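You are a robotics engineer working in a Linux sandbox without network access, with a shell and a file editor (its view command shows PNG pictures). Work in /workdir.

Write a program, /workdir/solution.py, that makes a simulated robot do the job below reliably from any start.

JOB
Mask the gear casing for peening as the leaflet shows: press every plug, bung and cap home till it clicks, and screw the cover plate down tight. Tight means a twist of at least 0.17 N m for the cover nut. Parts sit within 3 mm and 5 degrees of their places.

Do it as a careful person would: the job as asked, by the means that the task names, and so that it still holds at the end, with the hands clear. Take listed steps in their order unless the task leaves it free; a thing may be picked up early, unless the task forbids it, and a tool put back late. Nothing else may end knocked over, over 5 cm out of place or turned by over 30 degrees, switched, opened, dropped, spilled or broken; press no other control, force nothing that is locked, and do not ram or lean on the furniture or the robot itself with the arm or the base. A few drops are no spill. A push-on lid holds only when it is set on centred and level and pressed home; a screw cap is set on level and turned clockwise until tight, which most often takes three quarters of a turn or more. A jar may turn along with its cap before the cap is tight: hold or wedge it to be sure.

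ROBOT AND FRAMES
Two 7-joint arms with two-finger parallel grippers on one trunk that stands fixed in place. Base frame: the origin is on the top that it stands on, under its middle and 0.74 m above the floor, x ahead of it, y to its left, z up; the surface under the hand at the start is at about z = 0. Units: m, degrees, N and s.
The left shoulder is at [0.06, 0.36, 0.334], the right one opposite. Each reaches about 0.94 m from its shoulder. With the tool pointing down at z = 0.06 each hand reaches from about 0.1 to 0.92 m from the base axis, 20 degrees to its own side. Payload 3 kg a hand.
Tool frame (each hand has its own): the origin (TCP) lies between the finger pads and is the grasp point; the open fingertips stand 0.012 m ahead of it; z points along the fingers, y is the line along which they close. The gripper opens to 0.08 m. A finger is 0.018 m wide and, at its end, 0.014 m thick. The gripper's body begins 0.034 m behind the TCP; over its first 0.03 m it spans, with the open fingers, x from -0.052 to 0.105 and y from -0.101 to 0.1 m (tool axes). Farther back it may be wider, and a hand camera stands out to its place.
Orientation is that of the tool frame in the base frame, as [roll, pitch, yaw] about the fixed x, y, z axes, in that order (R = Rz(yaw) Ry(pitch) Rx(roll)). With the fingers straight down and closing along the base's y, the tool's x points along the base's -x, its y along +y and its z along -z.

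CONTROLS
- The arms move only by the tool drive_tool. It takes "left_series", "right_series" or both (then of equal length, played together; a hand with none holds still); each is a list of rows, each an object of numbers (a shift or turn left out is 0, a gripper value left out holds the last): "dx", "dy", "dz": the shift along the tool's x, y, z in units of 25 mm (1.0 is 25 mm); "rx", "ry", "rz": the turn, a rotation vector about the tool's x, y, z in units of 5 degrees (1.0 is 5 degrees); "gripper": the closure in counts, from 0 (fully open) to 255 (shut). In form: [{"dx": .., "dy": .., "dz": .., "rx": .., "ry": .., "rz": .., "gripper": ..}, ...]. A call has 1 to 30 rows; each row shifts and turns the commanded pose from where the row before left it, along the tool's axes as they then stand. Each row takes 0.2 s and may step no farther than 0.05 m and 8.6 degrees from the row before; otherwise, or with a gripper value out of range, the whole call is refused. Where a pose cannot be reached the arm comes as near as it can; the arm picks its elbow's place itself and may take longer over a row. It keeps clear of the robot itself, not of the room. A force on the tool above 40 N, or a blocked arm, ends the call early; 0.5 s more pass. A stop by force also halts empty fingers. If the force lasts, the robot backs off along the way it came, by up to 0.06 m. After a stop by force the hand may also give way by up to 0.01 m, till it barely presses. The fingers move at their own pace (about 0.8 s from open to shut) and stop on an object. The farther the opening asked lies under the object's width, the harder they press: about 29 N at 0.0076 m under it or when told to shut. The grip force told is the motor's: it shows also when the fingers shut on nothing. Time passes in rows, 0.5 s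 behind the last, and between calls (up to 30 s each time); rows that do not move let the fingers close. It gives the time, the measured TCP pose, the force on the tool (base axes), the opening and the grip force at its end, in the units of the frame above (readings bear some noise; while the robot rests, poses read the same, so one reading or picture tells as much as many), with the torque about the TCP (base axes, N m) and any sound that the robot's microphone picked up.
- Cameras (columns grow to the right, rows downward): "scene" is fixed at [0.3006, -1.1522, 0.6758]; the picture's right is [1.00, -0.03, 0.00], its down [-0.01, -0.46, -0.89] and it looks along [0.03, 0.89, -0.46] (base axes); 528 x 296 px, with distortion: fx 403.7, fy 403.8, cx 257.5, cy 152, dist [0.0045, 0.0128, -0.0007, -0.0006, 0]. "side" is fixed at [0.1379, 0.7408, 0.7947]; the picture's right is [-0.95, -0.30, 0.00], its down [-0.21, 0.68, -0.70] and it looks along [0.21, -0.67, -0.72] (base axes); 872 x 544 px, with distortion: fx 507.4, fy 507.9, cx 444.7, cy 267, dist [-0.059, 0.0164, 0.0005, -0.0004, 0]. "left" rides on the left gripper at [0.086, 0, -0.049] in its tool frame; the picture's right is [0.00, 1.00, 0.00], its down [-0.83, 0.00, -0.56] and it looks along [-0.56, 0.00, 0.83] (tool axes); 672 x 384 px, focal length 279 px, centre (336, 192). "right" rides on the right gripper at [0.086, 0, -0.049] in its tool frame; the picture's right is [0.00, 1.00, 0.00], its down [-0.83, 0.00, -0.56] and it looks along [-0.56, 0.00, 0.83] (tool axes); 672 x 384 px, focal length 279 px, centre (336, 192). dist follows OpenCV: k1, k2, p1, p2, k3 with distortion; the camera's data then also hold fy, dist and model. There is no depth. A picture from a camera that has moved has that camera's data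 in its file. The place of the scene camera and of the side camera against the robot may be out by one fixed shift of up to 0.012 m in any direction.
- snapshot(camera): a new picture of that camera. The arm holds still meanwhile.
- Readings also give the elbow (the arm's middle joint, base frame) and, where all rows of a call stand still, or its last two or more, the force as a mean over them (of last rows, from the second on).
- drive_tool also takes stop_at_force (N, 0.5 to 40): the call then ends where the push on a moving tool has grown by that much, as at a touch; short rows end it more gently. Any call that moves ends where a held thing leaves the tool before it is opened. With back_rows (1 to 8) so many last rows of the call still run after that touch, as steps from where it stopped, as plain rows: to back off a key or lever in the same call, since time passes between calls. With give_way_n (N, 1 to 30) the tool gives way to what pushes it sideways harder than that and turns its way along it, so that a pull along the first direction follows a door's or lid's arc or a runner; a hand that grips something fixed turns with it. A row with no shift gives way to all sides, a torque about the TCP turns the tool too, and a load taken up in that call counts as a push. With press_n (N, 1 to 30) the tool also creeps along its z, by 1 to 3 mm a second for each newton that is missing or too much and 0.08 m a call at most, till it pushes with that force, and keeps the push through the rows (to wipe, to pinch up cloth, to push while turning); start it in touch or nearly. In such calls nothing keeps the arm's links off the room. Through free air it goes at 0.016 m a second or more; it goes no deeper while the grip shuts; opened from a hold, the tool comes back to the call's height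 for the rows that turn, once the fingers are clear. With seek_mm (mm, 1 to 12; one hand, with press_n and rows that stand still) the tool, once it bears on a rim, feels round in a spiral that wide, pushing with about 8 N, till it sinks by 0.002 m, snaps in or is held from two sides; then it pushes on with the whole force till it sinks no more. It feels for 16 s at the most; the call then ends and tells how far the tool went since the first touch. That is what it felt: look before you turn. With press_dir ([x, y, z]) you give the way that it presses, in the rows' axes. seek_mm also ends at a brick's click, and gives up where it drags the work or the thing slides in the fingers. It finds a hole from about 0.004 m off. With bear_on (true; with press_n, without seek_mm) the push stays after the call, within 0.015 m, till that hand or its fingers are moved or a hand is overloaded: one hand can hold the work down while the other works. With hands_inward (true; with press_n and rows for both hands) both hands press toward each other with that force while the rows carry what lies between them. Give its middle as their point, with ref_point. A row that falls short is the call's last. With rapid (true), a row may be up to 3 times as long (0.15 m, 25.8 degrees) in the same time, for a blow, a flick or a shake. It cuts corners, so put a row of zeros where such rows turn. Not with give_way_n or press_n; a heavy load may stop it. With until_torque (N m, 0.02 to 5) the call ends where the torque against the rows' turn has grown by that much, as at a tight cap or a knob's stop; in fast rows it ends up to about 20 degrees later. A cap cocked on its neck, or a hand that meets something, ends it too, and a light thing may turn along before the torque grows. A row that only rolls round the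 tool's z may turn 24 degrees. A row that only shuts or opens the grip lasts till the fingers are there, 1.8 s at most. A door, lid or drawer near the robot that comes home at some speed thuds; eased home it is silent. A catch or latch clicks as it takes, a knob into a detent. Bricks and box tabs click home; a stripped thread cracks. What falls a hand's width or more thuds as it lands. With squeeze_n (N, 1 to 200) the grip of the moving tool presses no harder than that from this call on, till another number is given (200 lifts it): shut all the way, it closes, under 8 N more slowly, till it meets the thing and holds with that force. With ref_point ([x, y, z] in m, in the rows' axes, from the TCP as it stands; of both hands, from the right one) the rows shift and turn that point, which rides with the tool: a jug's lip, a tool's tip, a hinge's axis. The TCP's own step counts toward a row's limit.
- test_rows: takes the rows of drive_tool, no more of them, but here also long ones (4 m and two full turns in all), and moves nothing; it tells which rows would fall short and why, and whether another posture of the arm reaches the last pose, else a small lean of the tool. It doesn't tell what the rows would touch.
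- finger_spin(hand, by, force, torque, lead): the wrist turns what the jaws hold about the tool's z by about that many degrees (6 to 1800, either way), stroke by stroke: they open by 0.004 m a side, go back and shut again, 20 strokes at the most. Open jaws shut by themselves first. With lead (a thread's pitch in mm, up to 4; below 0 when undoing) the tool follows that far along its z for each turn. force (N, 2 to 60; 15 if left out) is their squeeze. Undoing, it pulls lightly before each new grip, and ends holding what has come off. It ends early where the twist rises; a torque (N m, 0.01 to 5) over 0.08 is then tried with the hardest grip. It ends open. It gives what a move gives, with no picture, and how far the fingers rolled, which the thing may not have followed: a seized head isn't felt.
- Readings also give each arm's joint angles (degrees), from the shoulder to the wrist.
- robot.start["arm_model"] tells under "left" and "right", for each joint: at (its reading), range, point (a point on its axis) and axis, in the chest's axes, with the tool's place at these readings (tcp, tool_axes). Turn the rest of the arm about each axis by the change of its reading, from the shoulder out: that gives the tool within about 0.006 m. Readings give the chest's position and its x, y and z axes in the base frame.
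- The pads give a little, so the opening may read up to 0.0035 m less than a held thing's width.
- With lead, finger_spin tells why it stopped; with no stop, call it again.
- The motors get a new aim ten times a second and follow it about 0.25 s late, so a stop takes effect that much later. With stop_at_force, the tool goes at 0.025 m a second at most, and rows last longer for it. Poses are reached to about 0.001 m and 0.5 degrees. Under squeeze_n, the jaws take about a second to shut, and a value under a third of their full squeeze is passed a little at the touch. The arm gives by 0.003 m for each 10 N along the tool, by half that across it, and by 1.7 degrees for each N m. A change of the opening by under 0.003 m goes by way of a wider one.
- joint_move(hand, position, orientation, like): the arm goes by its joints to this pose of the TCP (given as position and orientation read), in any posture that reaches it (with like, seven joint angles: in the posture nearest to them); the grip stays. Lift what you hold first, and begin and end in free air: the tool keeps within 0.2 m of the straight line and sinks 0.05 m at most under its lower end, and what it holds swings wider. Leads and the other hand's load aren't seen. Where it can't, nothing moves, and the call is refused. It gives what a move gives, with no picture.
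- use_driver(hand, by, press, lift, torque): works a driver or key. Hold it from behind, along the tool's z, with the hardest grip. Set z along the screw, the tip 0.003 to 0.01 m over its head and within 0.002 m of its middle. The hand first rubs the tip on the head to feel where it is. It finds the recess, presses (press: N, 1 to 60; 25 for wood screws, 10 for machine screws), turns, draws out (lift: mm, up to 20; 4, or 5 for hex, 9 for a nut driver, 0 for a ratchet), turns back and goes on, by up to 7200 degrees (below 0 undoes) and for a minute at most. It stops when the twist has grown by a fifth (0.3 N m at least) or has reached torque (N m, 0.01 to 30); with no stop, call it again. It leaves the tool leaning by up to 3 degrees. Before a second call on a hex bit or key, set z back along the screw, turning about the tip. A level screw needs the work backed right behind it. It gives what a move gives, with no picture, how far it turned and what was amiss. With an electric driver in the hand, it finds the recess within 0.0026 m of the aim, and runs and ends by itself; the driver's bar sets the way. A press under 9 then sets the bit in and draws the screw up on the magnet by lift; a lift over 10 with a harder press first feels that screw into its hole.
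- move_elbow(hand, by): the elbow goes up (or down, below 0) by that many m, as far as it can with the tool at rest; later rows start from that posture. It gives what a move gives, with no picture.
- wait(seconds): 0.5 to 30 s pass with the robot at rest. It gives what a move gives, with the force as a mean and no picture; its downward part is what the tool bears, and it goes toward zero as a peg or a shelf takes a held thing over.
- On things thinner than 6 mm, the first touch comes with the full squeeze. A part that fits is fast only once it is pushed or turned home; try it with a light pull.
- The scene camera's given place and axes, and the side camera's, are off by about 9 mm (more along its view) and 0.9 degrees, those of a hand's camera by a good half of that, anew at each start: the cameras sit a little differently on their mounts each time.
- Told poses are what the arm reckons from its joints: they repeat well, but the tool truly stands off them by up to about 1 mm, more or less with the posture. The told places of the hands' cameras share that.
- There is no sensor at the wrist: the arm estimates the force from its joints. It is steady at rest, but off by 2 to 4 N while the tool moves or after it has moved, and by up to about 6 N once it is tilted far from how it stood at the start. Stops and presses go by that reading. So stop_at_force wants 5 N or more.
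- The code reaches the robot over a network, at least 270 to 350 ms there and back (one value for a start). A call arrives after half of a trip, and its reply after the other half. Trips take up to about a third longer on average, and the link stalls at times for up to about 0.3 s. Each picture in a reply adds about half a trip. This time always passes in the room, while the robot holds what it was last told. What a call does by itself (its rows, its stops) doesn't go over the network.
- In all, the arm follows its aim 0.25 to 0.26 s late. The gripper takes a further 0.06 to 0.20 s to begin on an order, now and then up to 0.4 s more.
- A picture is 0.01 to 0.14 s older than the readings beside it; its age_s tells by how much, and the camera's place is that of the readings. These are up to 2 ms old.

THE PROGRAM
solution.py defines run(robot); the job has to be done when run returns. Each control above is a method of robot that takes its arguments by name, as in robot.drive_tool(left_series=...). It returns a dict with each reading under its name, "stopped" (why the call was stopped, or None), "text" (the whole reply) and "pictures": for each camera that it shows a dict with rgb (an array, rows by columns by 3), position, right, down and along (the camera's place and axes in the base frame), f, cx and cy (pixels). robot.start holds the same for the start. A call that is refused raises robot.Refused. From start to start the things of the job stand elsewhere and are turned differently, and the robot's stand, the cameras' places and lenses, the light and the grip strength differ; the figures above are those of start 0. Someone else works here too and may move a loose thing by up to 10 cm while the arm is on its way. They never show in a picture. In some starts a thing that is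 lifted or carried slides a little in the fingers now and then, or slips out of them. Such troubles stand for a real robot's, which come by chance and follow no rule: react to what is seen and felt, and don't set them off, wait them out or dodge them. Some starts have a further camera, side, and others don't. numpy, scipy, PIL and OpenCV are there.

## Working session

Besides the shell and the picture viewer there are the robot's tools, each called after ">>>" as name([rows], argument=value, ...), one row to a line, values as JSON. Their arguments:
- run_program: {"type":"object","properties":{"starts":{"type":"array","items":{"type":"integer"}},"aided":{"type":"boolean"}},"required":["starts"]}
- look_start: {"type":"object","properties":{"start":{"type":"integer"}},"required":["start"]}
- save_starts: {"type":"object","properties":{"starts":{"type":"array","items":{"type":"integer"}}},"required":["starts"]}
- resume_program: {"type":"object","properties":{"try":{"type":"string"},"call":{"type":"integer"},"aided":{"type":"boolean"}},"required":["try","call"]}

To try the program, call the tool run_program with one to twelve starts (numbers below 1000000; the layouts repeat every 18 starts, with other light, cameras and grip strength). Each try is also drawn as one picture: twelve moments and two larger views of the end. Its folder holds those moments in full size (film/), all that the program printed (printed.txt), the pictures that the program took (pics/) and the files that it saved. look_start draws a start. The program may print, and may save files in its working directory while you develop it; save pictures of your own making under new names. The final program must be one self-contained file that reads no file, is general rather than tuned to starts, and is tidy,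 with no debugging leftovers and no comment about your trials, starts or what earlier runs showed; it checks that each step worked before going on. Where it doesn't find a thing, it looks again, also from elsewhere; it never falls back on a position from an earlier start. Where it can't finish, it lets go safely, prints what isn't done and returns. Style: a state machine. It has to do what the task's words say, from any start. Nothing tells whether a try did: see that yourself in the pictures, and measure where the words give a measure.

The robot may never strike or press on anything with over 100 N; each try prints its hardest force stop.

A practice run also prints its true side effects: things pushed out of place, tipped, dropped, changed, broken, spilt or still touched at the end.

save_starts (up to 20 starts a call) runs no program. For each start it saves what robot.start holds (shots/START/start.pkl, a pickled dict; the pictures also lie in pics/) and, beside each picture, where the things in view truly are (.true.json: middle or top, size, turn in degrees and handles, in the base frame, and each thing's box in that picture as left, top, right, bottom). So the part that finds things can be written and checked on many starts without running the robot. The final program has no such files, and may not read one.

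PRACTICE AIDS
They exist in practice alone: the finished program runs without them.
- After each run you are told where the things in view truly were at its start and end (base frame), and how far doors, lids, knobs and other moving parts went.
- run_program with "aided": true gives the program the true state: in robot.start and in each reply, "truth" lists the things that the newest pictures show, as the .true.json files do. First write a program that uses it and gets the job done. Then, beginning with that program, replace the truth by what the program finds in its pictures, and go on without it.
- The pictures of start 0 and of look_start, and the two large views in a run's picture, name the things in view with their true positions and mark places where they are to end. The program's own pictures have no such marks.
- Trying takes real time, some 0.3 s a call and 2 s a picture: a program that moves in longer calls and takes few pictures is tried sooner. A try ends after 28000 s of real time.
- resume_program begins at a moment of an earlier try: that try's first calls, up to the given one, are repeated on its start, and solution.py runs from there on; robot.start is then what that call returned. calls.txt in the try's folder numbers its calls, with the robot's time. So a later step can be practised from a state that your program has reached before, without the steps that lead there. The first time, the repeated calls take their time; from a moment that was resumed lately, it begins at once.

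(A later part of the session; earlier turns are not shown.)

>>> run_program(starts=[53,54,55,56,57,58,60,61,62,63,67,69], aided=true)

```text
start 53: the program ran to its end; ended at 1319 s after 508 calls; force stops 0; side effects: none; picture: runs/026_start53/film.png
truly, at the start (base frame, m): cover plate middle [0.505, -0.529, 0.005], turned -59.0 degrees; small plug middle [0.212, 0.006, 0.008], turned -102.0 degrees; small plug middle [0.506, 0.006, 0.017], turned 4.0 degrees; small plug middle [0.319, 0.368, 0.017], turned -21.0 degrees; small plug middle [0.481, 0.218, 0.017], turned -156.0 degrees; small plug middle [0.24, 0.206, 0.017], turned -179.0 degrees; small plug middle [0.23, 0.239, 0.017], turned -64.0 degrees; wide plug middle [0.358, 0.163, 0.017], turned -151.0 degrees; wide plug middle [0.332, 0.328, 0.029], turned 88.0 degrees; large bung middle [0.274, -0.343, 0.021], turned -66.0 degrees; small bung middle [0.57, -0.356, 0.017], turned 146.0 degrees; stud cap middle [0.212, -0.493, 0.011], turned 119.0 degrees; stud cap middle [0.483, -0.158, 0.011], turned 71.0 degrees; stud cap middle [0.147, -0.201, 0.011], turned -78.0 degrees; stud cap middle [0.33, -0.281, 0.015], turned -4.0 degrees; cover nut middle [0.306, -0.215, 0.008], turned 103.0 degrees
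truly, at the end (base frame, m): cover plate middle [0.339, -0.123, 0.067], turned -90.0 degrees; small plug middle [0.267, -0.158, 0.069], turned -114.0 degrees; small plug middle [0.412, 0.096, 0.069], turned 4.0 degrees; small plug middle [0.266, -0.01, 0.069], turned -20.0 degrees; small plug middle [0.414, -0.01, 0.069], turned 159.0 degrees; small plug middle [0.268, 0.096, 0.069], turned 166.0 degrees; small plug middle [0.413, -0.158, 0.069], turned -109.0 degrees; wide plug middle [0.317, 0.096, 0.069], turned 180.0 degrees; wide plug middle [0.363, 0.096, 0.069], turned 103.0 degrees; large bung middle [0.34, 0.036, 0.069], turned 174.0 degrees; small bung middle [0.34, -0.044, 0.069], turned 116.0 degrees; stud cap middle [0.27, 0.043, 0.067], turned -136.0 degrees; stud cap middle [0.41, 0.043, 0.067], turned 54.0 degrees; stud cap middle [0.27, -0.068, 0.067], turned -48.0 degrees; stud cap middle [0.41, -0.068, 0.067], turned -20.0 degrees; cover nut middle [0.306, -0.124, 0.079], turned 90.0 degrees
[853] The stud cap hasn't clicked home.
[1318] The casing is masked.
tilts smallpl:2

start 54: the program ran to its end; ended at 1082 s after 457 calls; force stops 0; side effects: none; picture: runs/026_start54/film.png
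truly, at the start (base frame, m): cover plate middle [0.292, -0.215, 0.009], turned 0.0 degrees; small plug middle [0.268, 0.404, 0.017], turned -66.0 degrees; small plug middle [0.515, 0.31, 0.017], turned -19.0 degrees; small plug middle [0.24, 0.361, 0.017], turned -151.0 degrees; small plug middle [0.441, 0.446, 0.017], turned -55.0 degrees; small plug middle [0.232, 0.203, 0.027], turned -162.0 degrees; small plug middle [0.201, 0.272, 0.017], turned -108.0 degrees; wide plug middle [0.388, 0.484, 0.017], turned 171.0 degrees; wide plug middle [0.394, 0.455, 0.013], turned 74.0 degrees; large bung middle [0.191, 0.071, 0.017], turned -43.0 degrees; small bung middle [0.502, -0.188, 0.017], turned -125.0 degrees; stud cap middle [0.179, -0.321, 0.011], turned -56.0 degrees; stud cap middle [0.338, -0.414, 0.011], turned -68.0 degrees; stud cap middle [0.477, -0.072, 0.011], turned 33.0 degrees; stud cap middle [0.247, -0.417, 0.011], turned -49.0 degrees; cover nut middle [0.161, -0.149, 0.008], turned -14.0 degrees
truly, at the end (base frame, m): cover plate middle [0.339, -0.023, 0.067], turned 90.0 degrees; small plug middle [0.266, 0.09, 0.069], turned 24.0 degrees; small plug middle [0.413, -0.058, 0.069], turned -19.0 degrees; small plug middle [0.412, 0.196, 0.069], turned 180.0 degrees; small plug middle [0.267, -0.058, 0.069], turned -84.0 degrees; small plug middle [0.414, 0.09, 0.069], turned -162.0 degrees; small plug middle [0.268, 0.196, 0.069], turned -179.0 degrees; wide plug middle [0.317, 0.196, 0.069], turned 95.0 degrees; wide plug middle [0.363, 0.196, 0.069], turned -156.0 degrees; large bung middle [0.34, 0.136, 0.069], turned -43.0 degrees; small bung middle [0.34, 0.056, 0.069], turned -95.0 degrees; stud cap middle [0.41, 0.032, 0.067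], turned 4.0 degrees; stud cap middle [0.27, 0.032, 0.067], turned 24.0 degrees; stud cap middle [0.41, 0.143, 0.067], turned 34.0 degrees; stud cap middle [0.27, 0.143, 0.067], turned 56.0 degrees; cover nut middle [0.374, -0.024, 0.079], turned 49.0 degrees
[690] The fingers didn't get the stud cap.
[1082] The casing is masked.
tilts

start 55: the program ran to its end; ended at 1458 s after 634 calls; force stops 2, the hardest at 40 N; side effects: none; picture: runs/026_start55/film.png
truly, at the start (base frame, m): cover plate middle [0.292, -0.265, 0.009], turned 0.0 degrees; small plug middle [0.247, 0.419, 0.017], turned 103.0 degrees; small plug middle [0.207, 0.099, 0.017], turned 157.0 degrees; small plug middle [0.513, 0.182, 0.017], turned -136.0 degrees; small plug middle [0.244, 0.372, 0.017], turned 27.0 degrees; small plug middle [0.218, 0.029, 0.017], turned -54.0 degrees; small plug middle [0.466, 0.286, 0.02], turned -19.0 degrees; wide plug middle [0.489, 0.232, 0.011], turned -74.0 degrees; wide plug middle [0.266, 0.192, 0.017], turned -56.0 degrees; large bung middle [0.152, -0.069, 0.017], turned 17.0 degrees; small bung middle [0.553, -0.31, 0.017], turned -13.0 degrees; stud cap middle [0.484, 0.123, 0.011], turned -171.0 degrees; stud cap middle [0.254, -0.449, 0.011], turned -89.0 degrees; stud cap middle [0.209, -0.188, 0.011], turned -20.0 degrees; stud cap middle [0.494, -0.196, 0.011], turned -18.0 degrees; cover nut middle [0.503, -0.047, 0.008], turned 136.0 degrees
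truly, at the end (base frame, m): cover plate middle [0.34, -0.073, 0.067], turned 90.0 degrees; small plug middle [0.413, -0.108, 0.069], turned 148.0 degrees; small plug middle [0.268, 0.146, 0.069], turned 126.0 degrees; small plug middle [0.266, 0.04, 0.069], turned -166.0 degrees; small plug middle [0.412, 0.146, 0.069], turned 28.0 degrees; small plug middle [0.414, 0.04, 0.069], turned -54.0 degrees; small plug middle [0.267, -0.108, 0.069], turned 70.0 degrees; wide plug middle [0.363, 0.146, 0.069], turned 27.0 degrees; wide plug middle [0.317, 0.146, 0.069], turned -116.0 degrees; large bung middle [0.34, 0.086, 0.069], turned 19.0 degrees; small bung middle [0.34, 0.006, 0.069], turned 77.0 degrees; stud cap middle [0.27, -0.018, 0.067], turned -168.0 degrees; stud cap middle [0.41, -0.018, 0.067], turned -20.0 degrees; stud cap middle [0.27, 0.093, 0.067], turned 0.0 degrees; stud cap middle [0.41, 0.093, 0.067], turned 161.0 degrees; cover nut middle [0.306, -0.074, 0.079], turned 103.0 degrees
[118] The cover plate doesn't lie as planned.
[202] The cover plate doesn't lie as planned.
[271] The cover plate doesn't lie as planned.
[533] The cover nut doesn't lie as planned.
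[1323] The small plug has left the fingers.
[1458] The casing is masked.
tilts

start 56: the program ran to its end; ended at 1230 s after 485 calls; force stops 0; side effects: none; picture: runs/026_start56/film.png
truly, at the start (base frame, m): cover plate middle [0.32, -0.065, 0.009], turned -84.0 degrees; small plug middle [0.456, 0.556, 0.029], turned -102.0 degrees; small plug middle [0.429, 0.486, 0.029], turned -77.0 degrees; small plug middle [0.297, 0.455, 0.017], turned -158.0 degrees; small plug middle [0.336, 0.653, 0.008], turned -176.0 degrees; small plug middle [0.414, 0.624, 0.029], turned -12.0 degrees; small plug middle [0.468, 0.599, 0.017], turned 134.0 degrees; wide plug middle [0.474, 0.377, 0.011], turned -133.0 degrees; wide plug middle [0.385, 0.663, 0.017], turned 41.0 degrees; large bung middle [0.46, -0.027, 0.021], turned 178.0 degrees; small bung middle [0.46, -0.144, 0.021], turned 73.0 degrees; stud cap middle [0.482, 0.183, 0.011], turned -41.0 degrees; stud cap middle [0.192, -0.027, 0.011], turned 54.0 degrees; stud cap middle [0.211, -0.212, 0.011], turned 39.0 degrees; stud cap middle [0.38, -0.013, 0.015], turned -148.0 degrees; cover nut middle [0.083, 0.115, 0.008], turned 28.0 degrees
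truly, at the end (base frame, m): cover plate middle [0.341, 0.177, 0.067], turned -90.0 degrees; small plug middle [0.267, 0.142, 0.069], turned -72.0 degrees; small plug middle [0.412, 0.396, 0.069], turned -108.0 degrees; small plug middle [0.414, 0.29, 0.069], turned 142.0 degrees; small plug middle [0.413, 0.142, 0.069], turned -160.0 degrees; small plug middle [0.266, 0.29, 0.069], turned -87.0 degrees; small plug middle [0.268, 0.396, 0.069], turned 89.0 degrees; wide plug middle [0.317, 0.396, 0.069], turned -86.0 degrees; wide plug middle [0.363, 0.396, 0.069], turned 41.0 degrees; large bung middle [0.34, 0.336, 0.069], turned -107.0 degrees; small bung middle [0.34, 0.256, 0.069], turned 58.0 degrees; stud cap middle [0.41, 0.343, 0.067], turned -24.0 degrees; stud cap middle [0.27, 0.343, 0.069], turned -82.0 degrees; stud cap middle [0.41, 0.232, 0.067], turned 40.0 degrees; stud cap middle [0.27, 0.232, 0.067], turned -163.0 degrees; cover nut middle [0.374, 0.176, 0.079], turned -119.0 degrees
[1230] The casing is masked.
tilts

start 57: the program ran to its end; ended at 1537 s after 580 calls; force stops 2, the hardest at 40 N; side effects: none; picture: runs/026_start57/film.png
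truly, at the start (base frame, m): cover plate middle [0.242, -0.143, 0.009], turned 131.0 degrees; small plug middle [0.187, 0.179, 0.027], turned 84.0 degrees; small plug middle [0.203, 0.464, 0.017], turned -131.0 degrees; small plug middle [0.157, 0.1, 0.017], turned 15.0 degrees; small plug middle [0.464, 0.39, 0.017], turned 135.0 degrees; small plug middle [0.411, 0.429, 0.017], turned -11.0 degrees; small plug middle [0.222, 0.297, 0.017], turned 57.0 degrees; wide plug middle [0.334, 0.348, 0.029], turned 141.0 degrees; wide plug middle [0.403, 0.479, 0.017], turned -179.0 degrees; large bung middle [0.335, -0.369, 0.017], turned 160.0 degrees; small bung middle [0.326, -0.189, 0.021], turned -90.0 degrees; stud cap middle [0.433, 0.122, 0.011], turned -176.0 degrees; stud cap middle [0.465, -0.167, 0.011], turned 44.0 degrees; stud cap middle [0.081, -0.043, 0.011], turned 115.0 degrees; stud cap middle [0.333, -0.096, 0.015], turned 25.0 degrees; cover nut middle [0.575, -0.256, 0.008], turned 7.0 degrees
truly, at the end (base frame, m): cover plate middle [0.289, 0.027, 0.067], turned 90.0 degrees; small plug middle [0.364, 0.14, 0.069], turned 83.0 degrees; small plug middle [0.218, 0.246, 0.069], turned 125.0 degrees; small plug middle [0.216, 0.14, 0.069], turned -45.0 degrees; small plug middle [0.217, -0.008, 0.069], turned 120.0 degrees; small plug middle [0.362, 0.246, 0.069], turned -41.0 degrees; small plug middle [0.363, -0.008, 0.069], turned -34.0 degrees; wide plug middle [0.267, 0.246, 0.069], turned 139.0 degrees; wide plug middle [0.313, 0.246, 0.069], turned 136.0 degrees; large bung middle [0.29, 0.186, 0.069], turned 70.0 degrees; small bung middle [0.29, 0.106, 0.069], turned -164.0 degrees; stud cap middle [0.22, 0.193, 0.067], turned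 -46.0 degrees; stud cap middle [0.36, 0.082, 0.067], turned 43.0 degrees; stud cap middle [0.36, 0.193, 0.067], turned 131.0 degrees; stud cap middle [0.22, 0.082, 0.067], turned 22.0 degrees; cover nut middle [0.324, 0.026, 0.079], turned 23.0 degrees
[687] The wide plug has left the fingers.
[1024] The stud cap has left the fingers.
[1166] The stud cap has shifted in the fingers.
[1537] The casing is masked.
tilts

start 58: the program ran to its end; ended at 1156 s after 469 calls; force stops 0; side effects: none; picture: runs/026_start58/film.png
truly, at the start (base frame, m): cover plate middle [0.296, -0.302, 0.005], turned 96.0 degrees; small plug middle [0.343, 0.586, 0.008], turned 179.0 degrees; small plug middle [0.33, 0.423, 0.029], turned -68.0 degrees; small plug middle [0.286, 0.637, 0.017], turned 59.0 degrees; small plug middle [0.438, 0.562, 0.017], turned 146.0 degrees; small plug middle [0.431, 0.243, 0.017], turned -10.0 degrees; small plug middle [0.376, 0.428, 0.017], turned 138.0 degrees; wide plug middle [0.154, 0.486, 0.017], turned 108.0 degrees; wide plug middle [0.471, 0.457, 0.017], turned -112.0 degrees; large bung middle [0.378, -0.094, 0.021], turned -168.0 degrees; small bung middle [0.165, 0.049, 0.017], turned 48.0 degrees; stud cap middle [0.442, 0.088, 0.011], turned -94.0 degrees; stud cap middle [0.141, -0.156, 0.011], turned 164.0 degrees; stud cap middle [0.201, -0.162, 0.015], turned 156.0 degrees; stud cap middle [0.288, 0.042, 0.011], turned 157.0 degrees; cover nut middle [0.47, -0.067, 0.008], turned -18.0 degrees
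truly, at the end (base frame, m): cover plate middle [0.29, 0.127, 0.067], turned 90.0 degrees; small plug middle [0.362, 0.346, 0.069], turned 3.0 degrees; small plug middle [0.364, 0.24, 0.069], turned -128.0 degrees; small plug middle [0.218, 0.346, 0.069], turned 44.0 degrees; small plug middle [0.217, 0.092, 0.069], turned -3.0 degrees; small plug middle [0.216, 0.24, 0.069], turned 5.0 degrees; small plug middle [0.363, 0.092, 0.069], turned 78.0 degrees; wide plug middle [0.267, 0.346, 0.069], turned 3.0 degrees; wide plug middle [0.313, 0.346, 0.069], turned 143.0 degrees; large bung middle [0.29, 0.286, 0.069], turned -123.0 degrees; small bung middle [0.29, 0.206, 0.069], turned -12.0 degrees; stud cap middle [0.22, 0.182, 0.067], turned -109.0 degrees; stud cap middle [0.36, 0.293, 0.067], turned 178.0 degrees; stud cap middle [0.36, 0.182, 0.067], turned 156.0 degrees; stud cap middle [0.22, 0.293, 0.069], turned -154.0 degrees; cover nut middle [0.256, 0.126, 0.079], turned -59.0 degrees
[1156] The casing is masked.
tilts

start 60: the program ran to its end; ended at 1104 s after 468 calls; force stops 2, the hardest at 40 N; side effects: none; picture: runs/026_start60/film.png
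truly, at the start (base frame, m): cover plate middle [0.443, -0.296, 0.009], turned 12.0 degrees; small plug middle [0.202, 0.241, 0.017], turned -63.0 degrees; small plug middle [0.345, 0.258, 0.029], turned -7.0 degrees; small plug middle [0.461, 0.34, 0.017], turned -141.0 degrees; small plug middle [0.465, 0.007, 0.017], turned 145.0 degrees; small plug middle [0.271, 0.292, 0.029], turned -113.0 degrees; small plug middle [0.487, 0.088, 0.017], turned 83.0 degrees; wide plug middle [0.404, 0.27, 0.029], turned 41.0 degrees; wide plug middle [0.413, 0.143, 0.017], turned 30.0 degrees; large bung middle [0.498, -0.198, 0.017], turned -178.0 degrees; small bung middle [0.194, -0.33, 0.017], turned 85.0 degrees; stud cap middle [0.129, -0.196, 0.011], turned -140.0 degrees; stud cap middle [0.458, -0.417, 0.015], turned 113.0 degrees; stud cap middle [0.264, -0.422, 0.015], turned -88.0 degrees; stud cap middle [0.374, -0.212, 0.011], turned 84.0 degrees; cover nut middle [0.576, -0.268, 0.008], turned 66.0 degrees
truly, at the end (base frame, m): cover plate middle [0.34, -0.123, 0.067], turned -90.0 degrees; small plug middle [0.266, -0.01, 0.069], turned -108.0 degrees; small plug middle [0.267, -0.158, 0.069], turned -112.0 degrees; small plug middle [0.413, -0.158, 0.069], turned 174.0 degrees; small plug middle [0.268, 0.096, 0.069], turned 160.0 degrees; small plug middle [0.412, 0.096, 0.069], turned 172.0 degrees; small plug middle [0.414, -0.01, 0.069], turned 99.0 degrees; wide plug middle [0.363, 0.096, 0.069], turned 11.0 degrees; wide plug middle [0.317, 0.096, 0.069], turned -29.0 degrees; large bung middle [0.34, 0.036, 0.069], turned -163.0 degrees; small bung middle [0.34, -0.044, 0.069], turned 40.0 degrees; stud cap middle [0.27, 0.043, 0.067],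 turned 146.0 degrees; stud cap middle [0.41, 0.043, 0.067], turned 127.0 degrees; stud cap middle [0.41, -0.068, 0.067], turned -42.0 degrees; stud cap middle [0.27, -0.068, 0.067], turned 112.0 degrees; cover nut middle [0.306, -0.124, 0.079], turned 157.0 degrees
[1104] The casing is masked.
tilts

start 61: the program ran to its end; ended at 1129 s after 491 calls; force stops 1, the hardest at 40 N; side effects: none; picture: runs/026_start61/film.png
truly, at the start (base frame, m): cover plate middle [0.304, -0.246, 0.009], turned -105.0 degrees; small plug middle [0.316, 0.481, 0.017], turned -165.0 degrees; small plug middle [0.201, 0.199, 0.008], turned 93.0 degrees; small plug middle [0.512, 0.08, 0.017], turned -152.0 degrees; small plug middle [0.487, 0.22, 0.017], turned -155.0 degrees; small plug middle [0.338, 0.347, 0.02], turned -143.0 degrees; small plug middle [0.246, 0.278, 0.017], turned -66.0 degrees; wide plug middle [0.428, 0.294, 0.029], turned -150.0 degrees; wide plug middle [0.499, 0.29, 0.017], turned 149.0 degrees; large bung middle [0.497, -0.014, 0.017], turned -88.0 degrees; small bung middle [0.554, -0.289, 0.017], turned -137.0 degrees; stud cap middle [0.532, -0.221, 0.011], turned -16.0 degrees; stud cap middle [0.144, -0.118, 0.011], turned 67.0 degrees; stud cap middle [0.258, -0.31, 0.015], turned -171.0 degrees; stud cap middle [0.443, -0.319, 0.015], turned -70.0 degrees; cover nut middle [0.171, -0.032, 0.008], turned -124.0 degrees
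truly, at the end (base frame, m): cover plate middle [0.34, -0.023, 0.067], turned -90.0 degrees; small plug middle [0.413, -0.058, 0.069], turned 120.0 degrees; small plug middle [0.266, 0.09, 0.069], turned -161.0 degrees; small plug middle [0.414, 0.09, 0.069], turned -151.0 degrees; small plug middle [0.268, 0.196, 0.069], turned -140.0 degrees; small plug middle [0.267, -0.058, 0.069], turned -41.0 degrees; small plug middle [0.412, 0.196, 0.069], turned -144.0 degrees; wide plug middle [0.317, 0.196, 0.069], turned -180.0 degrees; wide plug middle [0.363, 0.196, 0.069], turned 149.0 degrees; large bung middle [0.34, 0.136, 0.069], turned -118.0 degrees; small bung middle [0.34, 0.056, 0.069], turned -107.0 degrees; stud cap middle [0.27, 0.143, 0.067], turned -17.0 degrees; stud cap middle [0.41, 0.143, 0.067], turned 85.0 degrees; stud cap middle [0.41, 0.032, 0.067], turned -172.0 degrees; stud cap middle [0.27, 0.032, 0.067], turned -56.0 degrees; cover nut middle [0.306, -0.024, 0.079], turned -133.0 degrees
[1129] The casing is masked.
tilts

start 62: the program ran to its end; ended at 997 s after 441 calls; force stops 0; side effects: none; picture: runs/026_start62/film.png
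truly, at the start (base frame, m): cover plate middle [0.299, -0.302, 0.009], turned -160.0 degrees; small plug middle [0.385, 0.287, 0.029], turned 1.0 degrees; small plug middle [0.209, 0.275, 0.017], turned 88.0 degrees; small plug middle [0.508, 0.303, 0.017], turned -99.0 degrees; small plug middle [0.386, 0.245, 0.017], turned -163.0 degrees; small plug middle [0.511, 0.115, 0.017], turned -144.0 degrees; small plug middle [0.249, 0.477, 0.017], turned 104.0 degrees; wide plug middle [0.496, 0.208, 0.017], turned 126.0 degrees; wide plug middle [0.494, 0.395, 0.017], turned -167.0 degrees; large bung middle [0.392, -0.177, 0.021], turned -17.0 degrees; small bung middle [0.183, 0.061, 0.017], turned -9.0 degrees; stud cap middle [0.176, -0.119, 0.011], turned 178.0 degrees; stud cap middle [0.375, -0.409, 0.011], turned -71.0 degrees; stud cap middle [0.133, -0.246, 0.011], turned -175.0 degrees; stud cap middle [0.51, -0.139, 0.011], turned -32.0 degrees; cover nut middle [0.225, -0.315, 0.01], turned -66.0 degrees
truly, at the end (base frame, m): cover plate middle [0.341, -0.024, 0.067], turned -91.0 degrees; small plug middle [0.412, 0.196, 0.069], turned -14.0 degrees; small plug middle [0.268, 0.196, 0.069], turned 13.0 degrees; small plug middle [0.413, -0.058, 0.069], turned -144.0 degrees; small plug middle [0.266, 0.09, 0.069], turned 152.0 degrees; small plug middle [0.414, 0.09, 0.069], turned -159.0 degrees; small plug middle [0.267, -0.058, 0.069], turned -31.0 degrees; wide plug middle [0.317, 0.196, 0.069], turned 141.0 degrees; wide plug middle [0.363, 0.196, 0.069], turned 148.0 degrees; large bung middle [0.34, 0.136, 0.069], turned 28.0 degrees; small bung middle [0.34, 0.056, 0.069], turned -69.0 degrees; stud cap middle [0.27, 0.032, 0.067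], turned -73.0 degrees; stud cap middle [0.27, 0.143, 0.067], turned 20.0 degrees; stud cap middle [0.41, 0.143, 0.067], turned 124.0 degrees; stud cap middle [0.41, 0.032, 0.067], turned -18.0 degrees; cover nut middle [0.306, -0.024, 0.079], turned -136.0 degrees
[997] The casing is masked.
tilts

start 63: the program ran to its end; ended at 1170 s after 459 calls; force stops 1, the hardest at 40 N; side effects: none; picture: runs/026_start63/film.png
truly, at the start (base frame, m): cover plate middle [0.298, -0.1, 0.009], turned 6.0 degrees; small plug middle [0.413, 0.36, 0.017], turned -35.0 degrees; small plug middle [0.235, 0.233, 0.027], turned -113.0 degrees; small plug middle [0.213, 0.296, 0.017], turned -140.0 degrees; small plug middle [0.45, 0.545, 0.017], turned 37.0 degrees; small plug middle [0.484, 0.412, 0.017], turned 29.0 degrees; small plug middle [0.508, 0.109, 0.017], turned 62.0 degrees; wide plug middle [0.383, 0.569, 0.017], turned 119.0 degrees; wide plug middle [0.255, 0.487, 0.017], turned 13.0 degrees; large bung middle [0.401, -0.334, 0.017], turned 11.0 degrees; small bung middle [0.33, -0.2, 0.021], turned -94.0 degrees; stud cap middle [0.171, -0.191, 0.011], turned 60.0 degrees; stud cap middle [0.17, -0.131, 0.011], turned 67.0 degrees; stud cap middle [0.389, -0.196, 0.015], turned -95.0 degrees; stud cap middle [0.593, -0.131, 0.011], turned -11.0 degrees; cover nut middle [0.181, 0.069, 0.008], turned -149.0 degrees
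truly, at the end (base frame, m): cover plate middle [0.34, 0.077, 0.067], turned 90.0 degrees; small plug middle [0.412, 0.296, 0.069], turned -64.0 degrees; small plug middle [0.266, 0.19, 0.069], turned -115.0 degrees; small plug middle [0.414, 0.19, 0.069], turned 129.0 degrees; small plug middle [0.268, 0.296, 0.069], turned -8.0 degrees; small plug middle [0.267, 0.042, 0.069], turned -1.0 degrees; small plug middle [0.413, 0.042, 0.069], turned 47.0 degrees; wide plug middle [0.317, 0.296, 0.069], turned 59.0 degrees; wide plug middle [0.363, 0.296, 0.069], turned -1.0 degrees; large bung middle [0.34, 0.236, 0.069], turned -3.0 degrees; small bung middle [0.34, 0.156, 0.069], turned -79.0 degrees; stud cap middle [0.41, 0.132, 0.067], turned 75.0 degrees; stud cap middle [0.27, 0.132, 0.067], turned 128.0 degrees; stud cap middle [0.41, 0.243, 0.067], turned -124.0 degrees; stud cap middle [0.27, 0.243, 0.067], turned -11.0 degrees; cover nut middle [0.306, 0.076, 0.079], turned 145.0 degrees
[1170] The casing is masked.
tilts

start 67: the program did not end by itself; ended at 131 s after 53 calls; force stops 0; side effects: none; picture: runs/026_start67/film.png
truly, at the start (base frame, m): cover plate middle [0.161, 0.126, 0.005], turned 177.0 degrees; small plug middle [0.514, 0.335, 0.017], turned -27.0 degrees; small plug middle [0.234, 0.406, 0.017], turned -82.0 degrees; small plug middle [0.485, 0.287, 0.017], turned -82.0 degrees; small plug middle [0.312, 0.586, 0.017], turned 117.0 degrees; small plug middle [0.506, 0.475, 0.017], turned 38.0 degrees; small plug middle [0.27, 0.498, 0.017], turned 124.0 degrees; wide plug middle [0.202, 0.276, 0.017], turned -61.0 degrees; wide plug middle [0.4, 0.356, 0.017], turned 28.0 degrees; large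 bung middle [0.498, 0.105, 0.017], turned 165.0 degrees; small bung middle [0.149, -0.066, 0.017], turned 50.0 degrees; stud cap middle [0.58, 0.001, 0.011], turned -45.0 degrees; stud cap middle [0.509, -0.233, 0.007], turned 93.0 degrees; stud cap middle [0.507, 0.015, 0.011], turned 102.0 degrees; stud cap middle [0.344, -0.13, 0.015], turned -29.0 degrees; cover nut middle [0.393, -0.328, 0.008], turned 70.0 degrees
truly, at the end (base frame, m): cover plate middle [0.161, 0.126, 0.005], turned 177.0 degrees; small plug middle [0.514, 0.335, 0.017], turned -27.0 degrees; small plug middle [0.234, 0.406, 0.017], turned -82.0 degrees; small plug middle [0.485, 0.287, 0.017], turned -82.0 degrees; small plug middle [0.312, 0.586, 0.017], turned 117.0 degrees; small plug middle [0.506, 0.475, 0.017], turned 38.0 degrees; small plug middle [0.27, 0.498, 0.017], turned 124.0 degrees; wide plug middle [0.202, 0.276, 0.017], turned -61.0 degrees; wide plug middle [0.4, 0.356, 0.017], turned 28.0 degrees; large bung middle [0.498, 0.105, 0.017], turned 165.0 degrees; small bung middle [0.149, -0.066, 0.017], turned 50.0 degrees; stud cap middle [0.58, 0.001, 0.011], turned -45.0 degrees; stud cap middle [0.509, -0.233, 0.007], turned 93.0 degrees; stud cap middle [0.507, 0.015, 0.011], turned 102.0 degrees; stud cap middle [0.344, -0.13, 0.015], turned -29.0 degrees; cover nut middle [0.393, -0.328, 0.008], turned 70.0 degrees

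start 69: the program ran to its end; ended at 1110 s after 467 calls; force stops 0; side effects: none; picture: runs/026_start69/film.png
truly, at the start (base frame, m): cover plate middle [0.292, -0.215, 0.009], turned 0.0 degrees; small plug middle [0.473, 0.33, 0.017], turned 79.0 degrees; small plug middle [0.218, 0.169, 0.017], turned 99.0 degrees; small plug middle [0.259, 0.293, 0.017], turned 75.0 degrees; small plug middle [0.272, 0.486, 0.017], turned -139.0 degrees; small plug middle [0.262, 0.416, 0.017], turned -68.0 degrees; small plug middle [0.206, 0.214, 0.017], turned 94.0 degrees; wide plug middle [0.363, 0.483, 0.017], turned -60.0 degrees; wide plug middle [0.485, 0.087, 0.017], turned -131.0 degrees; large bung middle [0.497, 0.005, 0.017], turned -96.0 degrees; small bung middle [0.277, -0.315, 0.021], turned -134.0 degrees; stud cap middle [0.354, -0.224, 0.015], turned -107.0 degrees; stud cap middle [0.272, -0.121, 0.007], turned 169.0 degrees; stud cap middle [0.165, -0.208, 0.011], turned -150.0 degrees; stud cap middle [0.529, -0.361, 0.011], turned 91.0 degrees; cover nut middle [0.603, -0.23, 0.008], turned -174.0 degrees
truly, at the end (base frame, m): cover plate middle [0.339, -0.024, 0.067], turned 90.0 degrees; small plug middle [0.413, -0.058, 0.069], turned 26.0 degrees; small plug middle [0.414, 0.09, 0.069], turned 24.0 degrees; small plug middle [0.412, 0.196, 0.069], turned 0.0 degrees; small plug middle [0.266, 0.09, 0.069], turned 131.0 degrees; small plug middle [0.267, -0.058, 0.069], turned 157.0 degrees; small plug middle [0.268, 0.196, 0.069], turned 93.0 degrees; wide plug middle [0.363, 0.196, 0.069], turned -90.0 degrees; wide plug middle [0.317, 0.196, 0.069], turned -130.0 degrees; large bung middle [0.34,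 0.136, 0.069], turned -126.0 degrees; small bung middle [0.34, 0.056, 0.069], turned -119.0 degrees; stud cap middle [0.27, 0.032, 0.067], turned -152.0 degrees; stud cap middle [0.27, 0.143, 0.067], turned 119.0 degrees; stud cap middle [0.41, 0.032, 0.067], turned -134.0 degrees; stud cap middle [0.41, 0.143, 0.067], turned -180.0 degrees; cover nut middle [0.374, -0.024, 0.079], turned -144.0 degrees
[1110] The casing is masked.
tilts
```

```bash
cd /workdir; ls -la runs/026_start67; cat runs/026_start67/printed.txt; tail -5 runs/026_start67/calls.txt | cut -c1-300; tail -30 runs/026_start67/log.txt | cut -c1-200; ls runs/026_start67/pics | tail -5
```

```text
total 4948
drwxr-xr-x  4 agent agent    4096 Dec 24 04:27 .
drwxr-xr-x 99 agent agent    4096 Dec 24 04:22 ..
-rw-r--r--  1 agent agent     639 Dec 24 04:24 cal.pkl
-rw-r--r--  1 agent agent     992 Jan  1  1970 calls.txt
drwxr-xr-x  2 agent agent    4096 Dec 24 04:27 film
-rw-r--r--  1 agent agent 1469720 Jan  1  1970 film.png
drwxr-xr-x  2 agent agent    4096 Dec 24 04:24 pics
-rw-r--r--  1 agent agent       0 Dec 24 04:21 printed.txt
-rw-r--r--  1 agent agent  121456 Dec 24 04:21 solution.py
-rw-r--r--  1 agent agent 3445497 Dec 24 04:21 start.pkl
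49 116.1 s joint_move
50 122.9 s joint_move
51 124.5 s drive_tool
52 124.7 s snapshot
53 130.5 s drive_tool
056_left.png
059_left.json
059_left.png
065_right.json
065_right.pngtail: cannot open 'runs/026_start67/log.txt' for reading: No such file or directory
```

```bash
cd /workdir; cat runs/026_start67/calls.txt | tr '\n' ';'; ls -la --time-style=full-iso runs/026_start67/pics | tail -8; ls -la --time-style=full-iso runs/026_start67 runs/026_start67/film | head -24; free -m; cat /sys/fs/cgroup/memory.max /sys/fs/cgroup/memory.peak /sys/fs/cgroup/memory.events 2>/dev/null; dmesg 2>/dev/null | tail -5; ulimit -a | head -20
```

```text
1 2.1 s drive_tool;2 4.1 s drive_tool;3 9.6 s joint_move;4 11.5 s joint_move;5 12.8 s wait;6 13.1 s snapshot;7 14.9 s joint_move;8 16.1 s wait;9 16.4 s snapshot;10 19.0 s joint_move;11 20.2 s wait;12 20.5 s snapshot;13 22.4 s joint_move;14 23.7 s wait;15 24.0 s snapshot;16 29.6 s joint_move;17 33.7 s joint_move;18 35.0 s wait;19 35.3 s snapshot;20 37.1 s joint_move;21 38.3 s wait;22 38.6 s snapshot;23 41.2 s joint_move;24 42.5 s wait;25 42.8 s snapshot;26 44.6 s joint_move;27 45.9 s wait;28 46.2 s snapshot;29 58.5 s joint_move;30 59.7 s wait;31 60.0 s snapshot;32 62.7 s joint_move;33 64.0 s wait;34 64.2 s snapshot;35 66.8 s joint_move;36 68.0 s wait;37 68.3 s snapshot;38 72.0 s joint_move;39 76.5 s joint_move;40 82.5 s joint_move;41 83.7 s wait;42 84.0 s snapshot;43 86.4 s joint_move;44 87.7 s wait;45 88.0 s snapshot;46 90.4 s joint_move;47 91.7 s wait;48 91.9 s snapshot;49 116.1 s joint_move;50 122.9 s joint_move;51 124.5 s drive_tool;52 124.7 s snapshot;53 130.5 s drive_tool;-rw-r--r-- 1 agent agent    197 1970-01-01 00:00:00.000000000 +0000 052_left.json
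-rw-r--r-- 1 agent agent 393153 1970-01-01 00:00:00.000000000 +0000 052_left.png
-rw-r--r-- 1 agent agent    196 1970-01-01 00:00:00.000000000 +0000 056_left.json
-rw-r--r-- 1 agent agent 374171 1970-01-01 00:00:00.000000000 +0000 056_left.png
-rw-r--r-- 1 agent agent    197 1970-01-01 00:00:00.000000000 +0000 059_left.json
-rw-r--r-- 1 agent agent 389167 1970-01-01 00:00:00.000000000 +0000 059_left.png
-rw-r--r-- 1 agent agent    200 1970-01-01 00:00:00.000000000 +0000 065_right.json
-rw-r--r-- 1 agent agent 295306 1970-01-01 00:00:00.000000000 +0000 065_right.png
runs/026_start67:
total 4948
drwxr-xr-x  4 agent agent    4096 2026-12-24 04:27:07.520054434 +0000 .
drwxr-xr-x 99 agent agent    4096 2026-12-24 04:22:20.172042315 +0000 ..
-rw-r--r--  1 agent agent     639 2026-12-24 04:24:21.281193389 +0000 cal.pkl
-rw-r--r--  1 agent agent     992 1970-01-01 00:00:00.000000000 +0000 calls.txt
drwxr-xr-x  2 agent agent    4096 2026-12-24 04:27:07.508054434 +0000 film
-rw-r--r--  1 agent agent 1469720 1970-01-01 00:00:00.000000000 +0000 film.png
drwxr-xr-x  2 agent agent    4096 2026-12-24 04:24:58.187905007 +0000 pics
-rw-r--r--  1 agent agent       0 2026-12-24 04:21:32.118887445 +0000 printed.txt
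-rw-r--r--  1 agent agent  121456 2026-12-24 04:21:31.579751319 +0000 solution.py
-rw-r--r--  1 agent agent 3445497 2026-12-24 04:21:32.708939457 +0000 start.pkl

runs/026_start67/film:
total 2808
drwxr-xr-x 2 agent agent   4096 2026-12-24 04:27:07.508054434 +0000 .
drwxr-xr-x 4 agent agent   4096 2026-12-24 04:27:07.520054434 +0000 ..
-rw-r--r-- 1 agent agent 250836 1970-01-01 00:00:00.000000000 +0000 00_0s.png
-rw-r--r-- 1 agent agent 233613 1970-01-01 00:00:00.000000000 +0000 01_10s.png
-rw-r--r-- 1 agent agent 222364 1970-01-01 00:00:00.000000000 +0000 02_20s.png
-rw-r--r-- 1 agent agent 233154 1970-01-01 00:00:00.000000000 +0000 03_30s.png
-rw-r--r-- 1 agent agent 238852 1970-01-01 00:00:00.000000000 +0000 04_35s.png
-rw-r--r-- 1 agent agent 230951 1970-01-01 00:00:00.000000000 +0000 05_58s.png
-rw-r--r-- 1 agent agent 233519 1970-01-01 00:00:00.000000000 +0000 06_64s.png
               total        used        free      shared  buff/cache   available
Mem:            3984         366        3383          13         464        3618
Swap:              0           0           0
real-time non-blocking time  (microseconds, -R) unlimited
core file size              (blocks, -c) 0
data seg size               (kbytes, -d) unlimited
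scheduling priority                 (-e) 0
file size                   (blocks, -f) unlimited
pending signals                     (-i) 15873
max locked memory           (kbytes, -l) 8192
max memory size             (kbytes, -m) unlimited
open files                          (-n) 20000
pipe size                (512 bytes, -p) 8
POSIX message queues         (bytes, -q) 819200
real-time priority                  (-r) 0
stack size                  (kbytes, -s) 8192
cpu time                   (seconds, -t) unlimited
max user processes                  (-u) 15873
virtual memory              (kbytes, -v) unlimited
file locks                          (-x) unlimited
```

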